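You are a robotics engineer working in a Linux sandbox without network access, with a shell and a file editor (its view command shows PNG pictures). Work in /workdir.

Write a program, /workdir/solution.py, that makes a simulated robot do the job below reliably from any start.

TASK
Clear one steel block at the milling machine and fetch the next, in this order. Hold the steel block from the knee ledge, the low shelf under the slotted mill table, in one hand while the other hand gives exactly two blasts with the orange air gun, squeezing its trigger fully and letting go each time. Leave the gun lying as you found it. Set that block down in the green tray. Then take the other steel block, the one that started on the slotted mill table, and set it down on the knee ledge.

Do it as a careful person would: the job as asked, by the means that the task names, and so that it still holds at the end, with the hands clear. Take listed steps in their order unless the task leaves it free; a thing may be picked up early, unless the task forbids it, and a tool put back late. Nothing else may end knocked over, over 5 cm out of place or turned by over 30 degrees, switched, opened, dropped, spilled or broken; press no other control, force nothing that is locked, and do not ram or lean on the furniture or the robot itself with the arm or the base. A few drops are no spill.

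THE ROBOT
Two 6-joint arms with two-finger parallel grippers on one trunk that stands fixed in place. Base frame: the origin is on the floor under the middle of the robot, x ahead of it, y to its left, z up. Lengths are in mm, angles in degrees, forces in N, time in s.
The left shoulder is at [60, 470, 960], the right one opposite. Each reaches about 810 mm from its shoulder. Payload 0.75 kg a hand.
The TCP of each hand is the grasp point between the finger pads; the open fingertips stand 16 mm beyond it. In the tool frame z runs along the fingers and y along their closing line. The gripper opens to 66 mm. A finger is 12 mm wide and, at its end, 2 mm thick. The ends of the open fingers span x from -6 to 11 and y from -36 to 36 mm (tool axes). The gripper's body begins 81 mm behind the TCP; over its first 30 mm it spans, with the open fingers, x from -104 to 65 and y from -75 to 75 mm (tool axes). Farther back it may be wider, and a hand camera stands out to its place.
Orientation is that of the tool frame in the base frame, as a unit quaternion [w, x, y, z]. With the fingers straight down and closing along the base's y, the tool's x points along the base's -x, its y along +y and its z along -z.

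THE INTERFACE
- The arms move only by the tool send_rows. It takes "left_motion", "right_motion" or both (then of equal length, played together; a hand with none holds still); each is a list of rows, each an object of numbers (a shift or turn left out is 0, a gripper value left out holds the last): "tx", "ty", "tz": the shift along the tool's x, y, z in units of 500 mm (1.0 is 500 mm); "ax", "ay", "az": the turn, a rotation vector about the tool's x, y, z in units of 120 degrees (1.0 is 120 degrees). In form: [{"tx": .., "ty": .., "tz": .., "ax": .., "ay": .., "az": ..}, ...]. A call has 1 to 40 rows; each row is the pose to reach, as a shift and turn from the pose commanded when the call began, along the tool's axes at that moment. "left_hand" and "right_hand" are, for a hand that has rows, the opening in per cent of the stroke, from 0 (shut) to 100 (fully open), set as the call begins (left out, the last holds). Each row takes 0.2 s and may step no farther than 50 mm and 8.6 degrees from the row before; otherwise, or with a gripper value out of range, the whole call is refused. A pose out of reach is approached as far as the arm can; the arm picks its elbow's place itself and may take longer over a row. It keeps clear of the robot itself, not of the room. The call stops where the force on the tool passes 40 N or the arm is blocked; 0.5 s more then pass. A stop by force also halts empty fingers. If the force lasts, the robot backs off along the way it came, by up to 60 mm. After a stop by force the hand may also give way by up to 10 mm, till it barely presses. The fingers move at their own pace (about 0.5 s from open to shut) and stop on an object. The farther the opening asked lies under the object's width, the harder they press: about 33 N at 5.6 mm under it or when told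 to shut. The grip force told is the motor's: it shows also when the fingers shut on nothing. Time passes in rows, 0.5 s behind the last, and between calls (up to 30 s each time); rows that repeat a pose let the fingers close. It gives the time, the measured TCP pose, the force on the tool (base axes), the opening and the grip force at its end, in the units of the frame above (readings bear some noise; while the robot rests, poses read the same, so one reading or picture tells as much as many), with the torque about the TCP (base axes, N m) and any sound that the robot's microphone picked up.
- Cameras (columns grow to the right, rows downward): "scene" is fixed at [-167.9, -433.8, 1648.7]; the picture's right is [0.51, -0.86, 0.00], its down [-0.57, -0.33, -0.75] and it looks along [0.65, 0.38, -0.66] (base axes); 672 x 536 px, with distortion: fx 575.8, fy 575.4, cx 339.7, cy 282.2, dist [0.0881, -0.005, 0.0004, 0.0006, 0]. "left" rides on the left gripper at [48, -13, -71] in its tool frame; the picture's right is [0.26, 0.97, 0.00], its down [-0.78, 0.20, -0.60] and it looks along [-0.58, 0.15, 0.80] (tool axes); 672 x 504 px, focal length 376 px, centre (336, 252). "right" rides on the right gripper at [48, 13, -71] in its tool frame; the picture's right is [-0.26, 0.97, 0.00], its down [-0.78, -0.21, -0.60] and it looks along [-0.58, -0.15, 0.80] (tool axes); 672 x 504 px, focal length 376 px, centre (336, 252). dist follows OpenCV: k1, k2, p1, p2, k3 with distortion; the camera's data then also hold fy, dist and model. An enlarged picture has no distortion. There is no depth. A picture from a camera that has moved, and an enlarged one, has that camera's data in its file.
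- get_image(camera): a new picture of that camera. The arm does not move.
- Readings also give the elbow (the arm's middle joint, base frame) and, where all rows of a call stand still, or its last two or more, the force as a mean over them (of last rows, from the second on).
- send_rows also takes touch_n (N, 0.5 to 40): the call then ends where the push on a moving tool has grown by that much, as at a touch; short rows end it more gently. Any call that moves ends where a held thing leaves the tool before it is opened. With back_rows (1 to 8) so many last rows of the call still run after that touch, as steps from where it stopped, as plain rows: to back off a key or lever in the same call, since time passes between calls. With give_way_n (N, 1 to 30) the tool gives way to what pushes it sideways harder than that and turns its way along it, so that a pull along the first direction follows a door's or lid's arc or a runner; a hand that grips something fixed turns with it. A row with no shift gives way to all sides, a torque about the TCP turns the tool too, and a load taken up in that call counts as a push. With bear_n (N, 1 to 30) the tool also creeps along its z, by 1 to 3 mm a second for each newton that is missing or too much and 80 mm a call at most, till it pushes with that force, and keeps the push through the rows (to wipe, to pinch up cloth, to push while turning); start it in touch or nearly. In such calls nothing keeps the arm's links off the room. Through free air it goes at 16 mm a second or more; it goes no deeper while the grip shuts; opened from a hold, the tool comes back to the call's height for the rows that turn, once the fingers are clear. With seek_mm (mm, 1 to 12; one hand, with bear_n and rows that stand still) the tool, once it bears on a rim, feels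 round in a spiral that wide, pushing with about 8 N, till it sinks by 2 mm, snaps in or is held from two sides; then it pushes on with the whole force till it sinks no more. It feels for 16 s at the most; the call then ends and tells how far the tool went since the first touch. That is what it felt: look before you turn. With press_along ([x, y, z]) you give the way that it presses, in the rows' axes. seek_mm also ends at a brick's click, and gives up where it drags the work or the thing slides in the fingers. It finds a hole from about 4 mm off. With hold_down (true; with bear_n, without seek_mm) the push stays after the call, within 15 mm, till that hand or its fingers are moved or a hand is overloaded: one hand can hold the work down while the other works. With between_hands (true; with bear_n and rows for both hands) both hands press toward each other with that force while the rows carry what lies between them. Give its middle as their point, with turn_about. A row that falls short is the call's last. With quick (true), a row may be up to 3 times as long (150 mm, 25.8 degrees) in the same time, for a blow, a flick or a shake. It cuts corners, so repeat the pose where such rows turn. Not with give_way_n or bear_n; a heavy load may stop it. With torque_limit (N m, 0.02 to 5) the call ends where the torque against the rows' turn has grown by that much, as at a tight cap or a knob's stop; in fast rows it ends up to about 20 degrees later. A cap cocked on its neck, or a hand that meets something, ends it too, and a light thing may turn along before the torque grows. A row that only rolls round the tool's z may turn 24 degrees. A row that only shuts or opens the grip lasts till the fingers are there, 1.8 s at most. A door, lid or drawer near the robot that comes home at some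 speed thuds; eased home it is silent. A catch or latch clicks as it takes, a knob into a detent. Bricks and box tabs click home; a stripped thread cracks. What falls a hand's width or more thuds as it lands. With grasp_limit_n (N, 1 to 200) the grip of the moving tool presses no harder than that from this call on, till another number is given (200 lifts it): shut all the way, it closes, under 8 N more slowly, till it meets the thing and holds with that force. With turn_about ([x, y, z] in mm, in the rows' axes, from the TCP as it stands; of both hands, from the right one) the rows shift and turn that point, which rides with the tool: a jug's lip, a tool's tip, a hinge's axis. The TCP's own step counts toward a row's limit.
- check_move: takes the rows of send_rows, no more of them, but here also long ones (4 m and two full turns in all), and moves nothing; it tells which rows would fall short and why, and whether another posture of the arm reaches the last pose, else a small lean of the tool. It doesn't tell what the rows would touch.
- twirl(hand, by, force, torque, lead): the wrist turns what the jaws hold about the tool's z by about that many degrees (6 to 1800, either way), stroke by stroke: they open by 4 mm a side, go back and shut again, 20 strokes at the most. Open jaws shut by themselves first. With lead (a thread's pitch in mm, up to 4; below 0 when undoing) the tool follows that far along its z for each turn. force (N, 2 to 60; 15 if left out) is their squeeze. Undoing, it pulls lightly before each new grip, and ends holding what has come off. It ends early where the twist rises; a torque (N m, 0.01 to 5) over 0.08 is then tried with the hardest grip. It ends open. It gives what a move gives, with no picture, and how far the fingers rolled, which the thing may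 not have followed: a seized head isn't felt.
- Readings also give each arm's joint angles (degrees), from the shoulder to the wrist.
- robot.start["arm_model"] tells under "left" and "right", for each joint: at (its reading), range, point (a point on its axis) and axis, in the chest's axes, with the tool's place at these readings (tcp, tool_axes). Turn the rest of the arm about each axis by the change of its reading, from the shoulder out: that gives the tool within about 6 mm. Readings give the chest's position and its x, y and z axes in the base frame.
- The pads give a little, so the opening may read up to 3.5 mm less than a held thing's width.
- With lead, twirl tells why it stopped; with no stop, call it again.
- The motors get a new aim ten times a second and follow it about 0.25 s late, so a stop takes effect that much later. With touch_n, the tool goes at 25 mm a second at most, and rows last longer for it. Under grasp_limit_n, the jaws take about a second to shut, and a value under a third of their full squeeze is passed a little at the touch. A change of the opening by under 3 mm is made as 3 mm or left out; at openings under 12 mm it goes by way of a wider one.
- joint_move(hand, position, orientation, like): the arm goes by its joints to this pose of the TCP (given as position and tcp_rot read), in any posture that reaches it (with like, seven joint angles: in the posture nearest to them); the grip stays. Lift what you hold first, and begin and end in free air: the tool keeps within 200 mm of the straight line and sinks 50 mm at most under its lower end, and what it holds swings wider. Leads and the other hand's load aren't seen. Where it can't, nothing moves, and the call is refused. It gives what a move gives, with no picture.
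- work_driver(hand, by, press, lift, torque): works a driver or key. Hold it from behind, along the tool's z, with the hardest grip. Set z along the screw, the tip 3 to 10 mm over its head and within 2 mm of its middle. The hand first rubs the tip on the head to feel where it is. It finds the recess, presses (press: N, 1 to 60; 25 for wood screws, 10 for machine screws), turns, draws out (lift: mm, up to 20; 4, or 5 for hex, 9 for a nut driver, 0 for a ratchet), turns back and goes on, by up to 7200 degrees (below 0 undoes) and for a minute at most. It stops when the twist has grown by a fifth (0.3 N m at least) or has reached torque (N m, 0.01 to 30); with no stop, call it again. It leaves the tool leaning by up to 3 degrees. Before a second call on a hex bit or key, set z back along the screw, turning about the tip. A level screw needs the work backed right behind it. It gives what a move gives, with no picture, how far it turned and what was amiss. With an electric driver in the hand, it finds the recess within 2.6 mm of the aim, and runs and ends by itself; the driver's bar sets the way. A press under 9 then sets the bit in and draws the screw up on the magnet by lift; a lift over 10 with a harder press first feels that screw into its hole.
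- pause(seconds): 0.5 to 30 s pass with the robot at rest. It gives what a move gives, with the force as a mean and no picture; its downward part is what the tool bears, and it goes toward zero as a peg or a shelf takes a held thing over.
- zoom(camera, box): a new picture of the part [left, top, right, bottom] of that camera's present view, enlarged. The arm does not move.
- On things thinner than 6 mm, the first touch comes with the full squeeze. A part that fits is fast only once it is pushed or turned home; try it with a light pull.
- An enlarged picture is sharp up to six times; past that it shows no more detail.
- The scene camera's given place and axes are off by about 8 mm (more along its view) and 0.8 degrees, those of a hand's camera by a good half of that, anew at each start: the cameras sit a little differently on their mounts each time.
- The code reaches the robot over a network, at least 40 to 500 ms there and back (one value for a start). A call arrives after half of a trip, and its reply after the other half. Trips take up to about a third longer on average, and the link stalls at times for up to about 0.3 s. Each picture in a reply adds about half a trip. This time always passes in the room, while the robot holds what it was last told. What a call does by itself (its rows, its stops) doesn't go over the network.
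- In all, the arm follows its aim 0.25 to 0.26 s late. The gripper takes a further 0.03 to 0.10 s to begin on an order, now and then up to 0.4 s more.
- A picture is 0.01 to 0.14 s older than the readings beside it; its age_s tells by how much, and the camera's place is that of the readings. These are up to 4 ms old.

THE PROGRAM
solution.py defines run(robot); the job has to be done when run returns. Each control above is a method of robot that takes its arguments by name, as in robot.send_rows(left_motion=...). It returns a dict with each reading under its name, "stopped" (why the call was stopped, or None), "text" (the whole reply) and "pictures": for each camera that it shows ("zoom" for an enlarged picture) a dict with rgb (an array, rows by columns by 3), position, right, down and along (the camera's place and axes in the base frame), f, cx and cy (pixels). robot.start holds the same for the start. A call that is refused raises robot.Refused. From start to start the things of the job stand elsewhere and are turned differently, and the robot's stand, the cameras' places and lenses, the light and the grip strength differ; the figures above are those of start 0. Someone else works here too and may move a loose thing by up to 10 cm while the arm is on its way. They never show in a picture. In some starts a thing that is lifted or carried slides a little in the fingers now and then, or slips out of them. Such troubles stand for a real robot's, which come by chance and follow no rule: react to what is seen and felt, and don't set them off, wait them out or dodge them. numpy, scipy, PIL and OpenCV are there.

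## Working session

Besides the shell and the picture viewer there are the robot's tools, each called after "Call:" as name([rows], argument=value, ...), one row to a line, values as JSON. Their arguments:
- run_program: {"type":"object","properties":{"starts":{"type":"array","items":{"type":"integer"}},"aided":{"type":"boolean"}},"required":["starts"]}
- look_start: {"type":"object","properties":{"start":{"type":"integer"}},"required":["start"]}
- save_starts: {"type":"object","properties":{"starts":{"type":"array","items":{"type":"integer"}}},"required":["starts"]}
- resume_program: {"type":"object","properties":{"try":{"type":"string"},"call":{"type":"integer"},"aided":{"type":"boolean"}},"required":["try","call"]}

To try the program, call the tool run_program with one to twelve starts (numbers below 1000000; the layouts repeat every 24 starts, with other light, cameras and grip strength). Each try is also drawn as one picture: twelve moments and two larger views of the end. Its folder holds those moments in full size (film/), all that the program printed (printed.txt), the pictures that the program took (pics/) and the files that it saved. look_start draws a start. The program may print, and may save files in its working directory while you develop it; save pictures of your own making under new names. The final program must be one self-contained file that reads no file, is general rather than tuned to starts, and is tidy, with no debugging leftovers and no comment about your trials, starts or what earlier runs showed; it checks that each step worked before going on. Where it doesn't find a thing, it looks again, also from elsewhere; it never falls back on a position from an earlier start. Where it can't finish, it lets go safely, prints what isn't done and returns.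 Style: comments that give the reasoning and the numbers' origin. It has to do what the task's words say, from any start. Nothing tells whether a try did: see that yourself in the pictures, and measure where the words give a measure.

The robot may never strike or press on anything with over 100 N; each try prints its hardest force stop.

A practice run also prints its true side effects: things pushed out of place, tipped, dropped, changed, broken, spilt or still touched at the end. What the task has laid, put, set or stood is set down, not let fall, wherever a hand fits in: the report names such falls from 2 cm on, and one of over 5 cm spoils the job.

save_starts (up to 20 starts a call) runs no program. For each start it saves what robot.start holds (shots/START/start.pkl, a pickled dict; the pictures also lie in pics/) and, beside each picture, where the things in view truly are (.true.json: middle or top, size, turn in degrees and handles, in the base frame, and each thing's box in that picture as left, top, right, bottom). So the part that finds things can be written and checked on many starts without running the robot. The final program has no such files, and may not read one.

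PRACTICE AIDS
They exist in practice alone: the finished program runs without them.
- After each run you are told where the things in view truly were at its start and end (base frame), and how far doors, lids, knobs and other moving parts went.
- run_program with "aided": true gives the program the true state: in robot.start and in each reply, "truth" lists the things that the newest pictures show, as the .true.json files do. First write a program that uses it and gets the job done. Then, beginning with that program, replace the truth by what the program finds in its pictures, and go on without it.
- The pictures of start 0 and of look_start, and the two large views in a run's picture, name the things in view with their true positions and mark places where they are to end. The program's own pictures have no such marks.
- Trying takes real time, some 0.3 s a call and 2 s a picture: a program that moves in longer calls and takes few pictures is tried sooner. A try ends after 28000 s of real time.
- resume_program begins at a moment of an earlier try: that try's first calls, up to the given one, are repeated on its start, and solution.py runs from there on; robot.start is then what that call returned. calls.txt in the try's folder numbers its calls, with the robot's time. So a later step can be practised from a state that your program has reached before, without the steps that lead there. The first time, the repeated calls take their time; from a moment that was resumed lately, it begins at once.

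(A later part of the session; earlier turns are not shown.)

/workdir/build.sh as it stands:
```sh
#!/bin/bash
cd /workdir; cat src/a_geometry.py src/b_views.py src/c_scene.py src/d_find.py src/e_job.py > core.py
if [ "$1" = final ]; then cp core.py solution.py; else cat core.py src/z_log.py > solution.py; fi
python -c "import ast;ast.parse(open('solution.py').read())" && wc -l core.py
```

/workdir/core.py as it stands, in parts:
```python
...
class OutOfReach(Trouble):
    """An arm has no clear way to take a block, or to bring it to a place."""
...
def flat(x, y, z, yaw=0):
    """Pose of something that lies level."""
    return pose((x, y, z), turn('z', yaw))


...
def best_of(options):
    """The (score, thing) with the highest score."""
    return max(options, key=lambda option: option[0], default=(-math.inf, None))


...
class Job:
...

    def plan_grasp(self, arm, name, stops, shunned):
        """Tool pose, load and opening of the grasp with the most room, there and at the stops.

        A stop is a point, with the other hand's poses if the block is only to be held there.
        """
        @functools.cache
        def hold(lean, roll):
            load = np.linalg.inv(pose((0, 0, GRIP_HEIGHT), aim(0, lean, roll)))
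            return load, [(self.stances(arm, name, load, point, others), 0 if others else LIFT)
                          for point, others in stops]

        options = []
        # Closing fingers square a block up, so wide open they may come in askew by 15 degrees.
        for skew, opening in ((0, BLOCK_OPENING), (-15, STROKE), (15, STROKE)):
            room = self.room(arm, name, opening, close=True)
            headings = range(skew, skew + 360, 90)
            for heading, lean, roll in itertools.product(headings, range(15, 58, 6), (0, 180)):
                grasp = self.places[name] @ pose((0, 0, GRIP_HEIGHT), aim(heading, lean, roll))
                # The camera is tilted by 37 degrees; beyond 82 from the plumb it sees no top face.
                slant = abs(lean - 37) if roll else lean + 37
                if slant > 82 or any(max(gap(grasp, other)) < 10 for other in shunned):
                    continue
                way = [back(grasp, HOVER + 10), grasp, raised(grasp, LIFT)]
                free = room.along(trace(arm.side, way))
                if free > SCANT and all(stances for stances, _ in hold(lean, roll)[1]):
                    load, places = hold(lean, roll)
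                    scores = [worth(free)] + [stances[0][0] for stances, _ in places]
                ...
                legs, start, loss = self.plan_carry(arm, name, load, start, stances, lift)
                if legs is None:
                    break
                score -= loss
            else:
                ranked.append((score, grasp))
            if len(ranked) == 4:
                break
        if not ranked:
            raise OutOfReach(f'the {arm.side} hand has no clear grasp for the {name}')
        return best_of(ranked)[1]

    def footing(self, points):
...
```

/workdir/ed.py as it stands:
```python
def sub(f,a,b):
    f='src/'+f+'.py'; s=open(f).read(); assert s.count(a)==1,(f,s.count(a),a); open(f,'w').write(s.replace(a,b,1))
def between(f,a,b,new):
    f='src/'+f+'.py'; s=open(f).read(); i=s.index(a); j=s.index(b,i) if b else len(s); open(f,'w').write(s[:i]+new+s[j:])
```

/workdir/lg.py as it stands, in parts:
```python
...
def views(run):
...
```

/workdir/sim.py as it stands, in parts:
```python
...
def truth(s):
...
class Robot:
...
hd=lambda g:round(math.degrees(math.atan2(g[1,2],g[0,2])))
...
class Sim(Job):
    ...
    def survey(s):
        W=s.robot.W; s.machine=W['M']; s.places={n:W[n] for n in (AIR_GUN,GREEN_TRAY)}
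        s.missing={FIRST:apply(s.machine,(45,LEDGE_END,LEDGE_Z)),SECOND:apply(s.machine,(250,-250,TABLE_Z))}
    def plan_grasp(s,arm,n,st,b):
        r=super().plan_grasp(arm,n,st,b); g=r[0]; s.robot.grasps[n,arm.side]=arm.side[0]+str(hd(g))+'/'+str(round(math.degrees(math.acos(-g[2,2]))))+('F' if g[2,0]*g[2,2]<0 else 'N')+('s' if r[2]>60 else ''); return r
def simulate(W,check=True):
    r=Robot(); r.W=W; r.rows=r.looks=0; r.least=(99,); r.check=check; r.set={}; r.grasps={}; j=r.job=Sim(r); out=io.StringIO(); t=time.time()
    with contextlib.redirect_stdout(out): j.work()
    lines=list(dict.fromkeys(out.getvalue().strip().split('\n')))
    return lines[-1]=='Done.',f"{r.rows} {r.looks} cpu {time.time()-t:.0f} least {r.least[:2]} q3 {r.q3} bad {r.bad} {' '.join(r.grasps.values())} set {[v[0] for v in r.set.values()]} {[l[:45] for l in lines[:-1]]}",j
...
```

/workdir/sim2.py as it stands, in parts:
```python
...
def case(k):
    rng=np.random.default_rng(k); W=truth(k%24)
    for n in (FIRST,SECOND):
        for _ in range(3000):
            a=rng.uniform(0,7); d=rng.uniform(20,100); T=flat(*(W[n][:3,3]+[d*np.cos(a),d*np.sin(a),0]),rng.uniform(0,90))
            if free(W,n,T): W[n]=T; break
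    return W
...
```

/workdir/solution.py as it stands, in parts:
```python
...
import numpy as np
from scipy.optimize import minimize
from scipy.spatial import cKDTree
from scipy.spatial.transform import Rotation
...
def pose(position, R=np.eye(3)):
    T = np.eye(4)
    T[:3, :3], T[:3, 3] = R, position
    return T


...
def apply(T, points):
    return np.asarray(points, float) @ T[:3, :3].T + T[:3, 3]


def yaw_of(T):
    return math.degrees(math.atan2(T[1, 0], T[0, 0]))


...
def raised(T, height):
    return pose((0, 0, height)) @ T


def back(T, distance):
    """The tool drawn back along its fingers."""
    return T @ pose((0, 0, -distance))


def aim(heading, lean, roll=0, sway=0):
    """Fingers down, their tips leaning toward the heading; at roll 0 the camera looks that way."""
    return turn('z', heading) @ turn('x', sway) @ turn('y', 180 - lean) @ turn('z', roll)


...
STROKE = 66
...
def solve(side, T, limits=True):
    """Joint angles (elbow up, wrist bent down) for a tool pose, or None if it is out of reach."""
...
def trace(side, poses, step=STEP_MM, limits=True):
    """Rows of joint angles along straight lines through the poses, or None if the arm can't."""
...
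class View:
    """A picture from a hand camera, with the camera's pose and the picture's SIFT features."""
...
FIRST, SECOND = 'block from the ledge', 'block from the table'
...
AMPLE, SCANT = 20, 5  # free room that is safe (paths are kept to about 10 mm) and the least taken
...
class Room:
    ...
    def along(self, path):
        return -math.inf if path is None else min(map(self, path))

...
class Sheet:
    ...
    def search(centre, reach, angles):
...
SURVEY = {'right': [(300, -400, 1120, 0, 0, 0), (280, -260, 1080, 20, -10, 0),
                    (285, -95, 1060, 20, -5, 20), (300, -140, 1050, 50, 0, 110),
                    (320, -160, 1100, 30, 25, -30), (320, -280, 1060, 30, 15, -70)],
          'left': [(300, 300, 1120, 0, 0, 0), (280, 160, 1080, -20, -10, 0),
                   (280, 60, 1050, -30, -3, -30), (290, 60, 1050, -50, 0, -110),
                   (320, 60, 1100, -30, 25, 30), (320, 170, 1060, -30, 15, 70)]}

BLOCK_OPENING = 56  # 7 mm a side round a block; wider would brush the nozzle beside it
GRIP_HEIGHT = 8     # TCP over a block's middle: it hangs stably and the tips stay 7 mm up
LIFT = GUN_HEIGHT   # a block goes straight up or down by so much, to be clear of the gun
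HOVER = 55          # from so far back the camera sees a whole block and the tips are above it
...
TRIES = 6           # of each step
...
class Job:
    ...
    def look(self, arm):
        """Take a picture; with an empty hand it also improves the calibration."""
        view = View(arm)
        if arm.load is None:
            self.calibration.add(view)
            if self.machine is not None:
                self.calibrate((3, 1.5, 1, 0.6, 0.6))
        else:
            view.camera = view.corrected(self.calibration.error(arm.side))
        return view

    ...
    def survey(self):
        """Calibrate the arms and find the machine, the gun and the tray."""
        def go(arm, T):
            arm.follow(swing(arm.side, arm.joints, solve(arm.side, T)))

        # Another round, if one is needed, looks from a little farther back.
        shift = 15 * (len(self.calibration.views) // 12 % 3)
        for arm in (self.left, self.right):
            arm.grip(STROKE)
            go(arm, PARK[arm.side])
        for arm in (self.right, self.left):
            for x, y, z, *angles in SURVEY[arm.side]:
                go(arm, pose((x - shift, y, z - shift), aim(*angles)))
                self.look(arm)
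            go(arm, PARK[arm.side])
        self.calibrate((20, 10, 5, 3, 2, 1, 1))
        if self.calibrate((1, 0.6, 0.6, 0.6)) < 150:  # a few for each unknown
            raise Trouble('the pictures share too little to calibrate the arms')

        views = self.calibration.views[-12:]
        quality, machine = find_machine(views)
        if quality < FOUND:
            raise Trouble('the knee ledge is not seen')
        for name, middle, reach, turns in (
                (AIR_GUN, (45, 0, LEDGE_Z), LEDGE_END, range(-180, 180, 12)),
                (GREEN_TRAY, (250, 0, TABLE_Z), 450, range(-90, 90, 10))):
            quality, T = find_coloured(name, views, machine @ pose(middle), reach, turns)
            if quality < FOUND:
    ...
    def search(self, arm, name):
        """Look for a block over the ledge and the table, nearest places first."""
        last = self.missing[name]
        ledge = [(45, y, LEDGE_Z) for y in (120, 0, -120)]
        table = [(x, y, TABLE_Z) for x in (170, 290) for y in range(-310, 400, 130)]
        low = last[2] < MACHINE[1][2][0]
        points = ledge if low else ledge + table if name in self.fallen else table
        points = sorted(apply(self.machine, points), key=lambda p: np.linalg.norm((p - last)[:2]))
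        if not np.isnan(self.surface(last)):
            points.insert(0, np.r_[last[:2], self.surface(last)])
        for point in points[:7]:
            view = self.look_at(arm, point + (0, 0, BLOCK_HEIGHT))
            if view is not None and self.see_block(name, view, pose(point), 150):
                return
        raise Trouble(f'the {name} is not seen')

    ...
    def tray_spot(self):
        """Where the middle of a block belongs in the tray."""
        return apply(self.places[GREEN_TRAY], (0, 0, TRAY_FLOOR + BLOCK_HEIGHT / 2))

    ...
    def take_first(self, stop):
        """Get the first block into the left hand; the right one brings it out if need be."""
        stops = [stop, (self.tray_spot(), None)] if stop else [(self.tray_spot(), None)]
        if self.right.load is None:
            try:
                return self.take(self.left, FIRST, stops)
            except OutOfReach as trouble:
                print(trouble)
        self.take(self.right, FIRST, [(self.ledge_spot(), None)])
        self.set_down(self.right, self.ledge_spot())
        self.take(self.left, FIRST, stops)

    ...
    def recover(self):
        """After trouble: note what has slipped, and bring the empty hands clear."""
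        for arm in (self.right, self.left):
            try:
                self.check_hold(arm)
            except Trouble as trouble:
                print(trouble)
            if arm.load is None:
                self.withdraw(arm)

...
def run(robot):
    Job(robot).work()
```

View /workdir/my/last2.png

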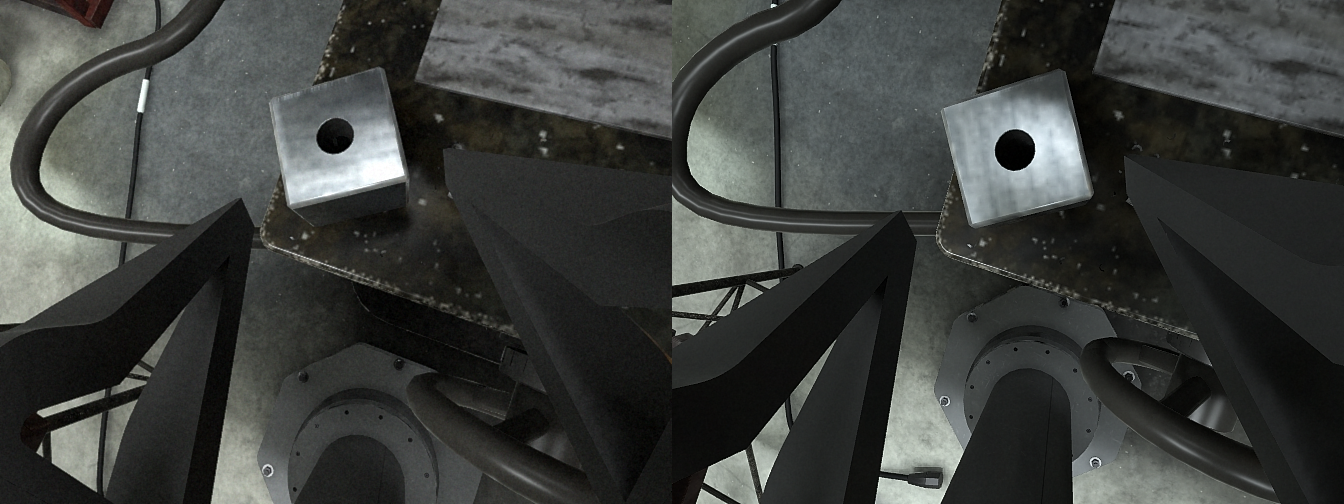

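View /workdir/runs/020_start306/film.png

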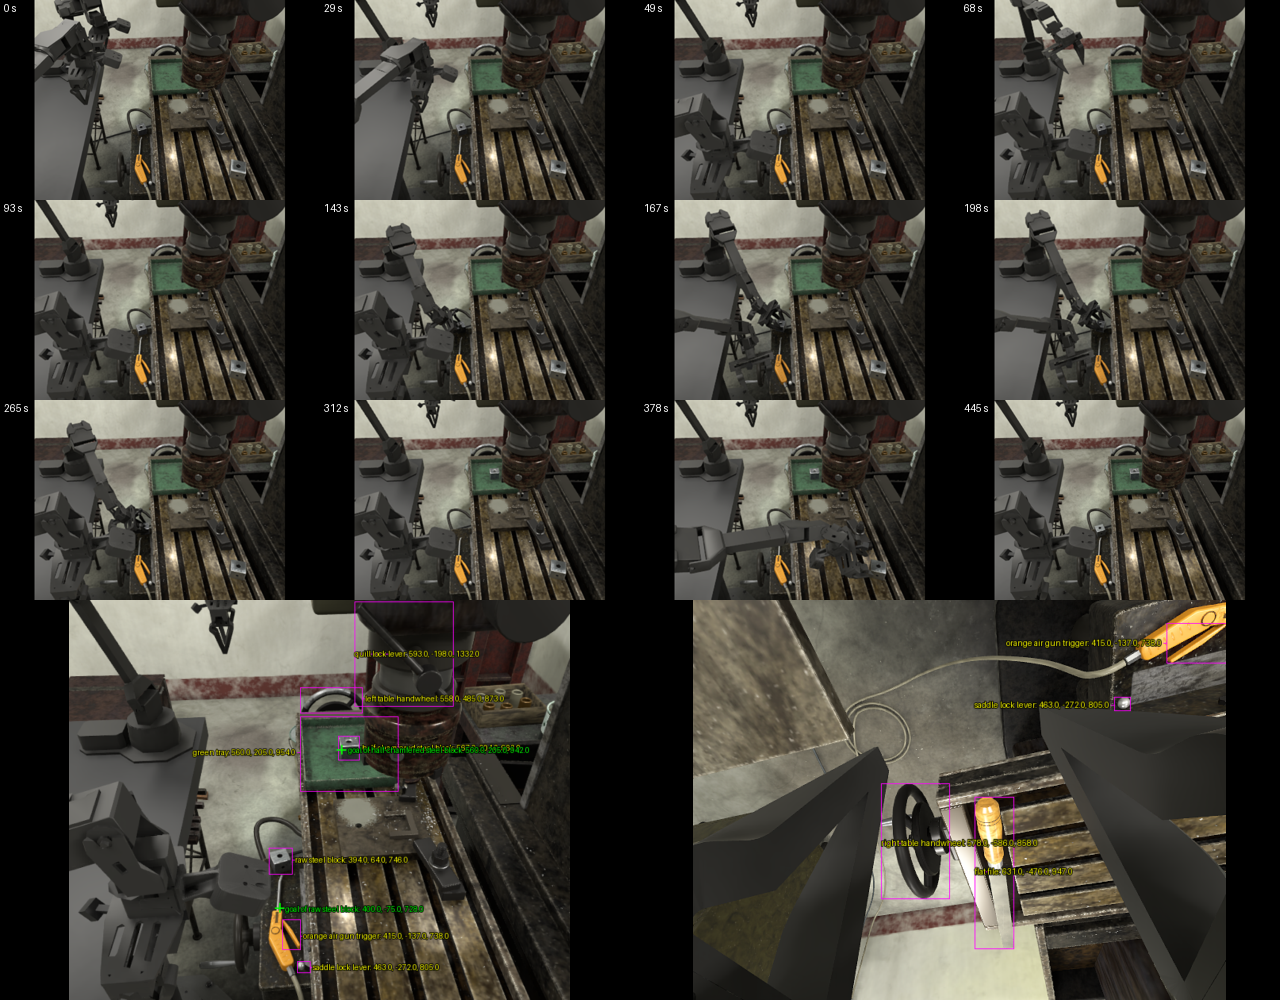

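```bash
cd /workdir && pkill -f sim2.py; cat my/sim2_a.txt | cut -c1-200 | tail -n +13; cp solution.py my/solution_020.py; cp -r src my/src_v4; cat > fmap.py <<'E'
"""First-stage grasp feasibility for randomly moved blocks."""
from sim2 import *
import sim
def job(W):
    r=Robot(); r.W=W; r.rows=r.looks=0; r.least=(99,); r.check=False; r.set={}; r.grasps={}; j=r.job=Sim(r); j.survey(); return j
def best(j,arm,name):
    out=(-99,)
    for skew,opening in ((0,BLOCK_OPENING),(-15,STROKE),(15,STROKE)):
        room=j.room(arm,name,opening,close=True)
        for heading,lean,roll in itertools.product(range(skew,skew+360,90),range(15,58,6),(0,180)):
            if (abs(lean-37) if roll else lean+37)>82: continue
            g=j.places[name]@pose((0,0,GRIP_HEIGHT),aim(heading,lean,roll))
            if solve(arm.side,g) is None: continue
            f=room.along(trace(arm.side,[back(g,HOVER+10),g,raised(g,LIFT)]))
            if f>out[0]: out=(round(float(f),1),hd(g),lean,roll,skew)
    return out
def f(k):
    W=case(k); j=job(W); res=[]
    for n,arm in ((FIRST,j.left),(SECOND,j.right)):
        j.places[n]=W[n]; b=best(j,arm,n); del j.places[n]
        res.append(((*apply(np.linalg.inv(W['M']),W[n][:3,3])[:2].round().astype(int).tolist(),round(yaw_of(W[n]))),b))
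    return k,res
if __name__=='__main__':
    from multiprocessing import Pool
    R=Pool(2).map(f,range(int(sys.argv[1])))
    for i,n in enumerate('AB'):
        bad=[(k,*r[i]) for k,r in R if r[i][1][0]<=SCANT]; print(n,len(bad),'of',len(R))
        for b in bad: print('  ',b)
E
time OMP_NUM_THREADS=1 timeout 570 python fmap.py 360
```

```text
12 [(55, 140, 49), (185, -205, 38)] ok 517 12 cpu 105 q3 60 bad [2, 6] l-41/51F r-52/45F set [0, 20] []
A 47 of 360
   (13, (104, 48, 3), (2.2, 3, 45, 180, 0))
   (16, (99, 129, 63), (3.6, -12, 57, 180, 15))
   (38, (79, 124, 39), (3.8, -36, 57, 180, 15))
   (50, (95, 121, 52), (1.6, -23, 57, 180, 15))
   (56, (89, 85, 21), (-8.7, -54, 57, 180, 15))
   (66, (103, 64, 75), (3.7, 0, 51, 180, 15))
   (76, (102, 127, 28), (0.4, 13, 51, 180, -15))
   (83, (94, 135, 33), (0.4, -42, 51, 180, 15))
   (99, (92, 76, 37), (-7.2, -38, 57, 180, 15))
   (101, (104, 135, 88), (4.8, -2, 57, 180, 0))
   (108, (104, 126, 11), (4.0, -4, 57, 180, -15))
   (112, (98, 153, 45), (2.4, -30, 51, 180, 15))
   (121, (98, 149, 45), (2.5, -30, 51, 180, 15))
   (126, (97, 119, 46), (1.0, -29, 57, 180, 15))
   (133, (100, 76, 35), (-11.0, -55, 57, 180, 0))
   (137, (96, 132, 38), (0.4, 23, 51, 180, -15))
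   (138, (95, 73, 36), (-8.7, -39, 57, 180, 15))
   (154, (96, 134, 52), (4.7, -23, 57, 180, 15))
   (155, (92, 111, 40), (4.7, 25, 51, 180, -15))
   (175, (90, 96, 54), (2.7, -21, 57, 180, 15))
   (208, (99, 78, 52), (-0.2, -23, 57, 180, 15))
   (224, (84, 59, 3), (-10.8, -72, 57, 180, 15))
   (236, (90, 100, 54), (3.6, -21, 57, 180, 15))
   (249, (98, 108, 40), (2.9, 25, 45, 180, -15))
   (253, (100, 94, 59), (1.0, -16, 57, 180, 15))
   (257, (99, 67, 50), (-3.3, -25, 57, 180, 15))
   (265, (97, 67, 16), (-19.8, -59, 45, 0, 15))
   (266, (103, 114, 84), (3.5, -6, 57, 180, 0))
   (267, (93, 80, 30), (-8.7, -45, 57, 180, 15))
   (271, (96, 86, 54), (-5.7, -36, 57, 180, 0))
   (273, (104, 137, 81), (3.7, -9, 57, 180, 0))
   (283, (91, 98, 41), (-0.8, 26, 39, 180, -15))
   (289, (89, 135, 27), (-0.8, -48, 57, 180, 15))
   (290, (89, 126, 33), (4.8, 18, 51, 180, -15))
   (292, (95, 118, 32), (2.5, 17, 51, 180, -15))
   (296, (93, 52, 39), (-6.1, -36, 57, 180, 15))
   (312, (99, 132, 58), (3.3, -17, 57, 180, 15))
   (313, (100, 107, 86), (1.0, -19, 57, 180, -15))
   (315, (86, 50, 64), (3.2, -26, 57, 180, 0))
   (320, (100, 105, 85), (3.5, -5, 51, 180, 0))
   (322, (101, 135, 26), (0.4, 11, 51, 180, -15))
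   (325, (90, 127, 33), (3.6, 18, 51, 180, -15))
   (331, (90, 72, 60), (4.7, -15, 51, 180, 15))
   (340, (89, 54, 52), (0.5, -23, 51, 180, 15))
   (343, (101, 85, 1), (-30.5, -74, 57, 180, 15))
   (346, (99, 128, 52), (1.0, -23, 57, 180, 15))
   (358, (94, 68, 30), (-3.2, 15, 33, 180, -15))
B 3 of 360
   (2, (349, -200, 61), (-7.0, 61, 57, 180, 0))
   (306, (356, -224, 68), (3.7, -7, 39, 180, 15))
   (334, (281, -128, 70), (-6.6, -20, 51, 180, 0))
real	1m4.779s
user	2m6.638s
sys	0m0.091s
```

```bash
cd /workdir && cat > fmap2.py <<'E'
from fmap import *
def best2(j,arm,name,leans,skews,short=0):
    out=(-99,)
    for skew in skews:
        opening=STROKE if skew else BLOCK_OPENING
        room=j.room(arm,name,opening,close=True)
        for heading,lean,roll in itertools.product(range(skew,skew+360,90),leans,(0,180)):
            if (abs(lean-37) if roll else lean+37)>82: continue
            g=back(j.places[name]@pose((0,0,GRIP_HEIGHT),aim(heading,lean,roll)),short)
            if solve(arm.side,g) is None: continue
            p=trace(arm.side,[back(g,HOVER+10),g,raised(g,LIFT)])
            f=room.along(p)
            if f>out[0]: out=(round(float(f),1),hd(g),lean,roll,skew,why(room,min(p,key=room)))
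    return out
def g(k):
    W=case(k); j=job(W); n=FIRST; j.places[n]=W[n]; arm=j.left
    a=best2(j,arm,n,range(15,58,6),(0,-15,15)); b=best2(j,arm,n,range(15,76,6),(0,-15,15)); c=best2(j,arm,n,range(15,76,6),(0,-15,15),8)
    return f"{k} {apply(np.linalg.inv(W['M']),W[n][:3,3])[:2].round().astype(int).tolist()} {a[0]} {a[5][:34]} | {b[:5]} | {c[:5]}"
if __name__=='__main__':
    from multiprocessing import Pool
    for l in Pool(2).map(g,[13,16,38,50,56,66,76,83,99,101,112,133,137,155,175,224,236,265,267,283,289,290,296,315,325,331,340,358]): print(l)
E
OMP_NUM_THREADS=1 python fmap2.py
```

```text
13 [104, 48] 2.2 box3 2 [19, -41, -21] arm 369 q3 5 | (2.2, 3, 45, 180, 0) | (9.4, 3, 51, 180, 0)
16 [99, 129] 3.6 box3 4 [19, -33, -21] arm 489 q3 9 | (8.0, -12, 69, 180, 15) | (13.2, -12, 63, 180, 15)
38 [79, 124] 3.8 box3 4 [19, -46, -21] arm 477 q3 8 | (7.0, -36, 69, 180, 15) | (13.5, -36, 63, 180, 15)
50 [95, 121] 1.6 box3 2 [19, -33, -21] arm 495 q3 1 | (6.0, -23, 69, 180, 15) | (9.6, -23, 69, 180, 15)
56 [89, 85] -8.7 box3 -9 [22, -49, -33] arm 469 q3  | (-8.4, -69, 63, 180, 0) | (-8.7, -69, 69, 180, 0)
66 [103, 64] 3.7 box3 4 [19, -46, -21] arm 396 q3 6 | (3.7, 0, 51, 180, 15) | (9.9, 0, 51, 180, 15)
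76 [102, 127] 0.4 box3 0 [19, 33, -21] arm 422 q3 75 | (0.4, 13, 51, 180, -15) | (3.8, 13, 51, 180, -15)
83 [94, 135] 0.4 box3 0 [19, -33, -21] arm 525 q3 1 | (0.4, -42, 51, 180, 15) | (4.1, -42, 51, 180, 15)
99 [92, 76] -7.2 box3 -7 [22, -49, -33] arm 438 q3  | (-1.5, -38, 69, 180, 15) | (0.2, -38, 69, 180, 15)
101 [104, 135] 4.8 box3 5 [19, -28, -21] arm 482 q3 9 | (8.7, -2, 69, 180, 0) | (13.8, -2, 63, 180, 0)
112 [98, 153] 2.4 box2 2 [8, -36, 16] arm 526 q3 107 | (2.4, -30, 51, 180, 15) | (16.3, -30, 63, 180, 15)
133 [100, 76] -11.0 box2 -11 [8, -31, 16] arm 493 q3 9 | (-11.0, -55, 57, 180, 0) | (-5.4, -40, 69, 180, 15)
137 [96, 132] 0.4 box3 0 [19, 33, -21] arm 403 q3 67 | (0.4, 23, 51, 180, -15) | (10.4, -37, 75, 180, 15)
155 [92, 111] 4.7 box3 5 [19, 33, -21] arm 382 q3 58 | (4.7, 25, 51, 180, -15) | (9.9, 25, 51, 180, -15)
175 [90, 96] 2.7 box3 3 [19, -46, -21] arm 393 q3 6 | (5.5, -21, 63, 180, 15) | (11.8, -21, 63, 180, 15)
224 [84, 59] -10.8 box3 -11 [10, -63, -97] arm 468 q3 | (-10.7, -72, 63, 180, 15) | (-9.0, -72, 69, 180, 15)
236 [90, 100] 3.6 box3 4 [19, -46, -21] arm 474 q3 9 | (6.7, -21, 69, 180, 15) | (12.6, -21, 63, 180, 15)
265 [97, 67] -19.8 box1 -20 [-102, 21, -96] arm 363 q | (-19.0, -74, 63, 180, 0) | (-15.4, -74, 69, 180, 0)
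267 [93, 80] -8.7 box3 -9 [22, -49, -33] arm 449 q3  | (-4.7, -45, 69, 180, 15) | (-3.4, -45, 69, 180, 15)
283 [91, 98] -0.8 box1 -1 [65, 25, -88] arm 370 q3 5 | (2.1, -34, 69, 180, 15) | (5.5, -34, 75, 180, 15)
289 [89, 135] -0.8 box5 -1 [-19, -75, -81] arm 465 q3 | (-0.8, -48, 57, 180, 15) | (3.6, -48, 57, 180, 15)
290 [89, 126] 4.8 box3 5 [19, 46, -21] arm 409 q3 72 | (4.8, 18, 51, 180, -15) | (10.8, 18, 51, 180, -15)
296 [93, 52] -6.1 box3 -6 [22, -49, -33] arm 424 q3  | (-3.1, -36, 63, 180, 15) | (0.2, -36, 69, 180, 15)
315 [86, 50] 3.2 box6 3 [-102, 21, -96] arm 417 q3  | (3.2, -26, 57, 180, 0) | (8.3, -26, 51, 180, 0)
325 [90, 127] 3.6 box3 4 [19, 46, -21] arm 410 q3 72 | (3.6, 18, 51, 180, -15) | (9.7, 18, 51, 180, -15)
331 [90, 72] 4.7 box3 5 [19, -46, -21] arm 439 q3 8 | (4.7, -15, 51, 180, 15) | (10.7, -15, 51, 180, 15)
340 [89, 54] 0.5 box3 1 [19, -46, -21] arm 434 q3 8 | (1.5, -38, 63, 180, 0) | (6.0, -23, 51, 180, 15)
358 [94, 68] -3.2 box1 -3 [65, 5, -88] arm 364 q3 48 | (-3.2, 15, 33, 180, -15) | (-0.2, 15, 39, 180, -15)
```

```bash
cd /workdir && python - <<'E'
from ed import *
sub('e_job','''    def plan_grasp(self, arm, name, stops, shunned):
''','''    def plan_grasp(self, arm, name, stops, shunned, short=0):
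''')
sub('e_job','''        A stop is a point, with the other hand's poses if the block is only to be held there.
        """
        @functools.cache
        def hold(lean, roll):
            load = np.linalg.inv(pose((0, 0, GRIP_HEIGHT), aim(0, lean, roll)))
''','''        A stop is a point, with the other hand's poses if the block is only to be held there.
        """
        def at_block(heading, lean, roll):
            return back(pose((0, 0, GRIP_HEIGHT), aim(heading, lean, roll)), short)

        @functools.cache
        def hold(lean, roll):
            load = np.linalg.inv(at_block(0, lean, roll))
''')
sub('e_job','''            headings = range(skew, skew + 360, 90)
            for heading, lean, roll in itertools.product(headings, range(15, 58, 6), (0, 180)):
                grasp = self.places[name] @ pose((0, 0, GRIP_HEIGHT), aim(heading, lean, roll))
''','''            headings, leans = range(skew, skew + 360, 90), range(15, 70 if short else 58, 6)
            for heading, lean, roll in itertools.product(headings, leans, (0, 180)):
                grasp = self.places[name] @ at_block(heading, lean, roll)
''')
sub('e_job','''        if not ranked:
            raise OutOfReach(f'the {arm.side} hand has no clear grasp for the {name}')
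        return best_of(ranked)[1]
''','''        if ranked:
            return best_of(ranked)[1]
        if short:
            raise OutOfReach(f'the {arm.side} hand has no clear grasp for the {name}')
        # Under the table's lock only a flat, shallow grasp fits; the tips still pass the middle.
        return self.plan_grasp(arm, name, stops, shunned, short=8)
''')
E
./build.sh final; sed -i 's/def plan_grasp(s,arm,n,st,b):/def plan_grasp(s,arm,n,st,b,**k):/; s/r=super().plan_grasp(arm,n,st,b);/r=super().plan_grasp(arm,n,st,b,**k);/' sim.py
cat > sim3.py <<'E'
from sim2 import *
def fixed(c):
    k,a,b=c; W=truth(k)
    if a: W[FIRST]=W['M']@flat(a[0],a[1],746,a[2])
    if b: W[SECOND]=W['M']@flat(b[0],b[1],958,b[2])
    ok,txt,_=simulate(W,False); return f"{c} {'ok' if ok else 'FAIL'} {txt.replace('least (99,) ','')}"
if __name__=='__main__':
    from multiprocessing import Pool
    for l in Pool(2).imap(fixed,eval(sys.argv[1])): print(l,flush=True)
E
OMP_NUM_THREADS=1 timeout 575 python sim3.py "[(0,(79,124,39),None),(0,(92,111,40),None),(0,(90,96,54),None),(0,(95,121,52),None),(0,(70,-145,10),None),(0,None,(150,110,20)),(0,(89,85,21),None)]" | cut -c1-330
```

```text
1313 core.py
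(0, (79, 124, 39), None) ok 487 10 cpu 76 q3 60 bad [5, 6] l24/51Fs r-2/45Fs set [0, 20] []
(0, (92, 111, 40), None) ok 481 10 cpu 64 q3 57 bad [7, 6] l25/51Fs r-2/45Fs set [0, 20] []
(0, (90, 96, 54), None) ok 485 10 cpu 65 q3 60 bad [5, 6] l-21/57Fs r-2/45Fs set [0, 20] []
(0, (95, 121, 52), None) ok 487 10 cpu 65 q3 60 bad [5, 6] l-23/57Fs r-2/45Fs set [0, 20] []
(0, (70, -145, 10), None) ok 804 15 cpu 145 q3 60 bad [21, 6] r-65/39Fs l20/33F r-2/45Fs set [-10, 20] ['the left hand has no clear grasp for the bloc']
(0, None, (150, 110, 20)) FAIL 612 43 cpu 56 q3 68 bad [2, 0] l14/33F set [-10] ['the block from the table is not seen']
(0, (89, 85, 21), None) ok 485 10 cpu 63 q3 60 bad [6, 6] l6/45Fs r-2/45Fs set [0, 20] []
```

```bash
cd /workdir && python - <<'E'
from ed import *
sub('e_job','''            headings, leans = range(skew, skew + 360, 90), range(15, 70 if short else 58, 6)
            for heading, lean, roll in itertools.product(headings, leans, (0, 180)):
''','''            headings = range(skew, skew + 360, 90)
            for heading, lean, roll in itertools.product(headings, range(15, 58, 6), (0, 180)):
''')
sub('e_job','''only a flat, shallow grasp fits; the tips still pass the middle.''','''only a shallow grasp fits; its tips still pass the block's middle.''')
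sub('e_job','''        for point in points[:7]:
''','''        for point in points:
''')
sub('e_job','''        """Take a picture; with an empty hand it also improves the calibration."""
        view = View(arm)
        if arm.load is None:
''','''        """Take a picture; with an empty hand it also adds to the calibration, till that is ample."""
        view = View(arm)
        if arm.load is None and len(self.calibration.views) < ROUND * TRIES:
''')
sub('e_job','''len(self.calibration.views) // 12 % 3''','''len(self.calibration.views) // ROUND % 3''')
sub('e_job','''self.calibration.views[-12:]''','''self.calibration.views[-ROUND:]''')
sub('e_job','''(320, 170, 1060, -30, 15, 70)]}
''','''(320, 170, 1060, -30, 15, 70)]}
ROUND = sum(map(len, SURVEY.values()))
''')
sub('e_job','''it also adds to the calibration, till that is ample."""''','''it also adds to the calibration, up to a limit."""''')
sub('e_job','''        A stop is a point, with the other hand's poses if the block is only to be held there.
''','''        A stop is a point, with the other hand's poses if the block is only to be held there.
        The hand stays so many mm short of the usual depth.
''')
E
awk 'length>100{print FILENAME": "FNR": "length}' src/[a-e]_*.py; ./build.sh
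# temporary test build: always the shallow grasp
sed -i 's/def plan_grasp(self, arm, name, stops, shunned, short=0):/def plan_grasp(self, arm, name, stops, shunned, short=8):/' solution.py; grep -n "def plan_grasp" solution.py
```

```text
1315 core.py
977:    def plan_grasp(self, arm, name, stops, shunned, short=8):
```

Call:
run_program(starts=[4,23,306])

```text
start 4: the program ran to its end; ended at 330 s after 126 calls; force stops 0; side effects: none; picture: runs/021_start4/film.png
truly, at the start (base frame, mm): half-chamfered steel block middle [443.0, 78.0, 746.0], turned 85.0 degrees; orange air gun trigger middle [417.0, -134.0, 738.0], turned to -0.0 degrees (shut 0.0, open 14.0); green tray top [560.0, 206.0, 942.0], turned -91.0 degrees; raw steel block middle [557.0, -283.0, 958.0], turned 3.0 degrees; mill knee ledge top [400.0, -75.0, 728.0], turned -90.0 degrees; spindle middle [625.0, -70.0, 1168.0], turned to 0.0 degrees (shut 0.0, open 360.0); green tray middle [560.0, 206.0, 954.0], turned -90.0 degrees; quill lock lever middle [593.0, -198.0, 1332.0], turned to 0.0 degrees (shut 0.0, open 80.0); table lock lever middle [470.0, 65.0, 815.0], turned to 0.0 degrees (shut 0.0, open 70.0); saddle lock lever middle [463.0, -272.0, 805.0], turned to 0.0 degrees (shut 0.0, open 70.0); quill middle [625.0, -70.0, 1292.0], slid to -0.0 (shut 0.0, open 60.0); mill table middle [599.0, -46.0, 911.0], slid to 0.0 (shut -60.0, open 60.0); air blow gun middle [402.0, -101.0, 739.0], turned -94.0 degrees; flat file middle [631.0, -476.0, 947.0], turned -94.0 degrees
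truly, at the end (base frame, mm): half-chamfered steel block middle [563.0, 204.0, 962.0], turned 90.0 degrees; orange air gun trigger middle [416.0, -137.0, 738.0], turned to -0.0 degrees (shut 0.0, open 14.0); green tray top [560.0, 206.0, 942.0], turned -91.0 degrees; mill knee ledge top [400.0, -75.0, 728.0], turned -90.0 degrees; flat file middle [631.0, -476.0, 947.0], turned -94.0 degrees; left table handwheel middle [558.0, 486.0, 873.0], turned to 0.0 degrees (shut 0.0, open 360.0); green tray middle [560.0, 206.0, 954.0], turned -90.0 degrees; saddle lock lever middle [463.0, -272.0, 805.0], turned to 0.0 degrees (shut 0.0, open 70.0); right table handwheel middle [578.0, -586.0, 858.0], turned to 0.0 degrees (shut 0.0, open 360.0); quill lock lever middle [593.0, -198.0, 1332.0], turned to 0.0 degrees (shut 0.0, open 80.0)
truly, parts that move: orange air gun trigger turns from 0 (shut) to 14 (open) degrees: -0 at the start, -0 to 14 on the way, -0 at the end; spindle turns from 0 (shut) to 360 (open) degrees: 0 at the start, 0 to 0 on the way, 0 at the end; quill lock lever turns from 0 (shut) to 80 (open) degrees: 0 at the start, 0 to 0 on the way, 0 at the end; table lock lever turns from 0 (shut) to 70 (open) degrees: 0 at the start, 0 to 0 on the way, 0 at the end; saddle lock lever turns from 0 (shut) to 70 (open) degrees: 0 at the start, 0 to 0 on the way, 0 at the end; quill slides from 0 (shut) to 60 (open) mm: -0 at the start, -0 to -0 on the way, -0 at the end; mill table slides from -60 (shut) to 60 (open) mm: 0 at the start, 0 to 0 on the way, 0 at the end; left table handwheel turns from 0 (shut) to 360 (open) degrees: 0 at the start, 0 to 0 on the way, 0 at the end
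Done.

start 23: the program ran to its end; ended at 355 s after 120 calls; force stops 0; side effects: none; picture: runs/021_start23/film.png
truly, at the start (base frame, mm): half-chamfered steel block middle [423.0, 73.0, 746.0], turned 37.0 degrees; orange air gun trigger middle [417.0, -134.0, 738.0], turned to -0.0 degrees (shut 0.0, open 14.0); green tray top [560.0, 206.0, 942.0], turned -91.0 degrees; raw steel block middle [558.0, -409.0, 958.0], turned -9.0 degrees; mill knee ledge top [400.0, -75.0, 728.0], turned -90.0 degrees; mains switch middle [458.0, -125.0, 1422.0], turned to 90.0 degrees (shut 0.0, open 90.0); spindle middle [625.0, -70.0, 1168.0], turned to 0.0 degrees (shut 0.0, open 360.0); quill lock lever middle [593.0, -198.0, 1332.0], turned to 0.0 degrees (shut 0.0, open 80.0); green tray middle [560.0, 206.0, 954.0], turned -90.0 degrees; table lock lever middle [470.0, 65.0, 815.0], turned to 0.0 degrees (shut 0.0, open 70.0); saddle lock lever middle [463.0, -272.0, 805.0], turned to 0.0 degrees (shut 0.0, open 70.0); quill middle [625.0, -70.0, 1292.0], slid to -0.0 (shut 0.0, open 60.0); speed dial middle [458.0, -125.0, 1475.0], turned to 0.0 degrees (shut -50.0, open 50.0); mill table middle [599.0, -46.0, 911.0], slid to 0.0 (shut -60.0, open 60.0); air blow gun middle [402.0, -101.0, 739.0], turned -94.0 degrees; flat file middle [631.0, -476.0, 947.0], turned -94.0 degrees
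truly, at the end (base frame, mm): half-chamfered steel block middle [566.0, 204.0, 962.0], turned 1.0 degrees; orange air gun trigger middle [416.0, -135.0, 738.0], turned to -0.0 degrees (shut 0.0, open 14.0); green tray top [560.0, 206.0, 942.0], turned -91.0 degrees; raw steel block middle [398.0, 67.0, 746.0], turned 20.0 degrees; mill knee ledge top [400.0, -75.0, 728.0], turned -90.0 degrees; flat file middle [631.0, -476.0, 947.0], turned -94.0 degrees; left table handwheel middle [558.0, 486.0, 873.0], turned to 0.0 degrees (shut 0.0, open 360.0); green tray middle [560.0, 206.0, 954.0], turned -90.0 degrees; saddle lock lever middle [463.0, -272.0, 805.0], turned to 0.0 degrees (shut 0.0, open 70.0); right table handwheel middle [578.0, -586.0, 858.0], turned to 0.0 degrees (shut 0.0, open 360.0); quill lock lever middle [593.0, -198.0, 1332.0], turned to 0.0 degrees (shut 0.0, open 80.0)
truly, parts that move: orange air gun trigger turns from 0 (shut) to 14 (open) degrees: -0 at the start, -0 to 14 on the way, -0 at the end; mains switch turns from 0 (shut) to 90 (open) degrees: 90 at the start, 90 to 90 on the way, 90 at the end; spindle turns from 0 (shut) to 360 (open) degrees: 0 at the start, 0 to 0 on the way, 0 at the end; quill lock lever turns from 0 (shut) to 80 (open) degrees: 0 at the start, 0 to 0 on the way, 0 at the end; table lock lever turns from 0 (shut) to 70 (open) degrees: 0 at the start, 0 to 0 on the way, 0 at the end; saddle lock lever turns from 0 (shut) to 70 (open) degrees: 0 at the start, 0 to 0 on the way, 0 at the end; quill slides from 0 (shut) to 60 (open) mm: -0 at the start, -0 to -0 on the way, -0 at the end; speed dial turns from -50 (shut) to 50 (open) degrees: 0 at the start, 0 to 0 on the way, 0 at the end
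Done.

start 306: the program ran to its end; ended at 366 s after 123 calls; force stops 0; side effects: none; picture: runs/021_start306/film.png
truly, at the start (base frame, mm): half-chamfered steel block middle [400.0, 71.0, 746.0], turned -73.0 degrees; orange air gun trigger middle [417.0, -134.0, 738.0], turned to -0.0 degrees (shut 0.0, open 14.0); green tray top [560.0, 205.0, 942.0], turned -91.0 degrees; raw steel block middle [693.0, -324.0, 958.0], turned -19.0 degrees; mill knee ledge top [400.0, -75.0, 728.0], turned -90.0 degrees; green tray middle [560.0, 205.0, 954.0], turned -90.0 degrees; table lock lever middle [470.0, 65.0, 815.0], turned to 0.0 degrees (shut 0.0, open 70.0); spindle middle [625.0, -70.0, 1168.0], turned to 0.0 degrees (shut 0.0, open 360.0); quill lock lever middle [593.0, -198.0, 1332.0], turned to 0.0 degrees (shut 0.0, open 80.0); saddle lock lever middle [463.0, -272.0, 805.0], turned to 0.0 degrees (shut 0.0, open 70.0); mill table middle [599.0, -46.0, 911.0], slid to 0.0 (shut -60.0, open 60.0); quill middle [625.0, -70.0, 1292.0], slid to -0.0 (shut 0.0, open 60.0); air blow gun middle [402.0, -101.0, 739.0], turned -94.0 degrees
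truly, at the end (base frame, mm): half-chamfered steel block middle [568.0, 207.0, 962.0], turned -90.0 degrees; orange air gun trigger middle [416.0, -137.0, 738.0], turned to -0.0 degrees (shut 0.0, open 14.0); green tray top [560.0, 205.0, 942.0], turned -91.0 degrees; raw steel block middle [397.0, 64.0, 746.0], turned 30.0 degrees; mill knee ledge top [400.0, -75.0, 728.0], turned -90.0 degrees; flat file middle [631.0, -476.0, 947.0], turned -94.0 degrees; left table handwheel middle [558.0, 485.0, 873.0], turned to 0.0 degrees (shut 0.0, open 360.0); green tray middle [560.0, 205.0, 954.0], turned -90.0 degrees; saddle lock lever middle [463.0, -272.0, 805.0], turned to 0.0 degrees (shut 0.0, open 70.0); right table handwheel middle [578.0, -586.0, 858.0], turned to 0.0 degrees (shut 0.0, open 360.0); quill lock lever middle [593.0, -198.0, 1332.0], turned to 0.0 degrees (shut 0.0, open 80.0)
truly, parts that move: orange air gun trigger turns from 0 (shut) to 14 (open) degrees: -0 at the start, -0 to 14 on the way, -0 at the end; table lock lever turns from 0 (shut) to 70 (open) degrees: 0 at the start, 0 to 0 on the way, 0 at the end; spindle turns from 0 (shut) to 360 (open) degrees: 0 at the start, 0 to 0 on the way, 0 at the end; quill lock lever turns from 0 (shut) to 80 (open) degrees: 0 at the start, 0 to 0 on the way, 0 at the end; saddle lock lever turns from 0 (shut) to 70 (open) degrees: 0 at the start, 0 to 0 on the way, 0 at the end; mill table slides from -60 (shut) to 60 (open) mm: 0 at the start, 0 to 0 on the way, 0 at the end; quill slides from 0 (shut) to 60 (open) mm: -0 at the start, -0 to -0 on the way, -0 at the end; left table handwheel turns from 0 (shut) to 360 (open) degrees: 0 at the start, 0 to 0 on the way, 0 at the end
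Done.
```

```bash
cd /workdir && ./build.sh final && python - <<'E'
import ast,re
src=open('solution.py').read(); tree=ast.parse(src)
names=[n.name for n in ast.walk(tree) if isinstance(n,(ast.FunctionDef,ast.ClassDef))]
for n in tree.body:
    if isinstance(n,ast.Assign):
        names+=[x.id for t in n.targets for x in ast.walk(t) if isinstance(x,ast.Name)]
    if isinstance(n,(ast.Import,ast.ImportFrom)): names+=[a.asname or a.name for a in n.names]
print('used once:',[n for n in names if len(re.findall(r'\b'+n+r'\b',src))<2])
print([ (i+1,l) for i,l in enumerate(src.split('\n')) if re.search(r'trial|start \d|earlier|truth|open\(|pickle|debug|TODO|\bruns?\b|tries',l)])
print(max(map(len,src.split('\n'))))
E
grep -n "def look(self" -A14 solution.py; grep -n "def plan_grasp" -A56 solution.py; tail -50 solution.py
```

```text
1315 core.py
used once: ['__call__', 'minimize']
[(440, '# The shapes below were measured in calibrated pictures; where they stand is found at each run.'), (517, '            for share in np.linspace(0, 1.6, 9):  # beyond their wedges the fingers run straight'), (620, '    It tries the given turns, and then finer ones round the best. A slight pull toward the given'), (1314, 'def run(robot):')]
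100
768:    def look(self, arm):
769-        """Take a picture; with an empty hand it also adds to the calibration, up to a limit."""
770-        view = View(arm)
771-        if arm.load is None and len(self.calibration.views) < ROUND * TRIES:
772-            self.calibration.add(view)
773-            if self.machine is not None:
774-                self.calibrate((3, 1.5, 1, 0.6, 0.6))
775-        else:
776-            view.camera = view.corrected(self.calibration.error(arm.side))
777-        return view
778-
779-    def calibrate(self, scales):
780-        meeting = self.calibration.refine(scales)
781-        for arm in (self.left, self.right):
782-            arm.offsets = self.calibration.error(arm.side)[:6]
977:    def plan_grasp(self, arm, name, stops, shunned, short=0):
978-        """Tool pose, load and opening of the grasp with the most room, there and at the stops.
979-
980-        A stop is a point, with the other hand's poses if the block is only to be held there.
981-        The hand stays so many mm short of the usual depth.
982-        """
983-        def at_block(heading, lean, roll):
984-            return back(pose((0, 0, GRIP_HEIGHT), aim(heading, lean, roll)), short)
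985-
986-        @functools.cache
987-        def hold(lean, roll):
988-            load = np.linalg.inv(at_block(0, lean, roll))
989-            return load, [(self.stances(arm, name, load, point, others), 0 if others else LIFT)
990-                          for point, others in stops]
991-
992-        options = []
993-        # Closing fingers square a block up, so wide open they may come in askew by 15 degrees.
994-        for skew, opening in ((0, BLOCK_OPENING), (-15, STROKE), (15, STROKE)):
995-            room = self.room(arm, name, opening, close=True)
996-            headings = range(skew, skew + 360, 90)
997-            for heading, lean, roll in itertools.product(headings, range(15, 58, 6), (0, 180)):
998-                grasp = self.places[name] @ at_block(heading, lean, roll)
999-                # The camera is tilted by 37 degrees; beyond 82 from the plumb it sees no top face.
1000-                slant = abs(lean - 37) if roll else lean + 37
1001-                if slant > 82 or any(max(gap(grasp, other)) < 10 for other in shunned):
1002-                    continue
1003-                way = [back(grasp, HOVER + 10), grasp, raised(grasp, LIFT)]
1004-                free = room.along(trace(arm.side, way))
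1005-                if free > SCANT and all(stances for stances, _ in hold(lean, roll)[1]):
1006-                    load, places = hold(lean, roll)
1007-                    scores = [worth(free)] + [stances[0][0] for stances, _ in places]
1008-                    score = min(scores) + np.mean(scores) / 4 - slant / 10 - abs(skew) / 3
1009-                    options.append((score, (grasp, load, opening), places))
1010-        ranked = []  # the best few whose ways are clear, from the block to each stop in turn
1011-        for score, grasp, places in sorted(options, key=lambda option: -option[0])[:12]:
1012-            start, load = raised(grasp[0], LIFT), grasp[1]
1013-            for stances, lift in places:
1014-                legs, start, loss = self.plan_carry(arm, name, load, start, stances, lift)
1015-                if legs is None:
1016-                    break
1017-                score -= loss
1018-            else:
1019-                ranked.append((score, grasp))
1020-            if len(ranked) == 4:
1021-                break
1022-        if ranked:
1023-            return best_of(ranked)[1]
1024-        if short:
1025-            raise OutOfReach(f'the {arm.side} hand has no clear grasp for the {name}')
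1026-        # Under the table's lock only a shallow grasp fits; its tips still pass the block's middle.
1027-        return self.plan_grasp(arm, name, stops, shunned, short=8)
1028-
1029-    def footing(self, points):
1030-        """How far from an edge or from the gun a block would stand under each of these points."""
1031-        x, y, z = apply(np.linalg.inv(self.machine), points).T
1032-        gun = apply(self.places[AIR_GUN], np.vstack([shell(*box, 6) for box in GUN]))
1033-        to_gun = cKDTree(gun[:, :2]).query(points[:, :2])[0]
                print(trouble)
            if arm.load is None:
                self.withdraw(arm)

    def persist(self, step):
        """Try a step until it works; each can be begun anew from wherever it broke off."""
        for attempt in range(TRIES):
            try:
                if attempt:
                    self.recover()
                step()
                return True
            except Exception as trouble:  # whatever it is, the hands must end safely
                print(trouble)
        return False

    def put_back(self, arm):
        """Set a held block down where it was taken, or else wherever there is room."""
        for spot in (self.held[arm.side][1], self.ledge_spot(), self.tray_spot()):
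            try:
                return self.set_down(arm, spot)
            except OutOfReach as trouble:
                print(trouble)
        raise Trouble(f'the {arm.side} hand has nowhere to let go')

    def leave(self):
        """End with the hands empty and clear."""
        for arm in (self.right, self.left):
            if arm.load is not None:
                self.put_back(arm)
            if self.machine is not None:
                self.park(arm)

    def work(self):
        steps = [('finding the machine, the gun and the tray', self.survey),
                 ('the two blasts', self.blow_off),
                 (f'setting the {FIRST} in the tray', self.deliver_first),
                 (f'setting the {SECOND} on the ledge', self.deliver_second)]
        while steps and self.persist(steps[0][1]):
            del steps[0]
        undone = [text for text, _ in steps]
        if self.blasts and max(gap(self.gun_as_found, self.places[AIR_GUN])) > GUN_LEEWAY:
            undone.append(f'leaving the {AIR_GUN} as it was found')
        if not self.persist(self.leave):
            undone.append('bringing the hands clear')
        print('Not done: ' + '; '.join(undone) if undone else 'Done.')


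def run(robot):
    Job(robot).work()
```

```bash
cd /workdir && python - <<'E'
from ed import *
sub('a_geometry','from scipy.optimize import minimize\n','')
sub('e_job','''        stops = [stop, (self.tray_spot(), None)] if stop else [(self.tray_spot(), None)]
''','''        stops = [stop, (self.tray_spot(), None)] if stop else [(self.tray_spot(), None)]
        if FIRST in self.fallen and SECOND in self.missing:
            self.search(self.right, SECOND)  # or the search for the fallen one might settle on it
''')
sub('e_job','''        """End with the hands empty and clear."""
''','''        """End with the hands empty and clear."""
        self.recover()
''')
sub('e_job','''        """After trouble: note what has slipped, and bring the empty hands clear."""''',
 '''        """Note what has slipped, and take the empty hands off what they are at."""''')
sub('c_scene','''where they stand is found at each run.''','''where they stand is found by sight.''')
E
./build.sh final; awk 'length>100' solution.py; grep -n "def take_first" -A16 solution.py
```

```text
1317 core.py
1135:    def take_first(self, stop):
1136-        """Get the first block into the left hand; the right one brings it out if need be."""
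1137-        stops = [stop, (self.tray_spot(), None)] if stop else [(self.tray_spot(), None)]
1138-        if FIRST in self.fallen and SECOND in self.missing:
1139-            self.search(self.right, SECOND)  # or the search for the fallen one might settle on it
1140-        if self.right.load is None:
1141-            try:
1142-                return self.take(self.left, FIRST, stops)
1143-            except OutOfReach as trouble:
1144-                print(trouble)
1145-        self.take(self.right, FIRST, [(self.ledge_spot(), None)])
1146-        self.set_down(self.right, self.ledge_spot())
1147-        self.take(self.left, FIRST, stops)
1148-
1149-    def level(self, arm):
1150-        """The tool's pose as it stands, corrected so that the held block is level."""
1151-        block = arm.tool @ arm.load
```

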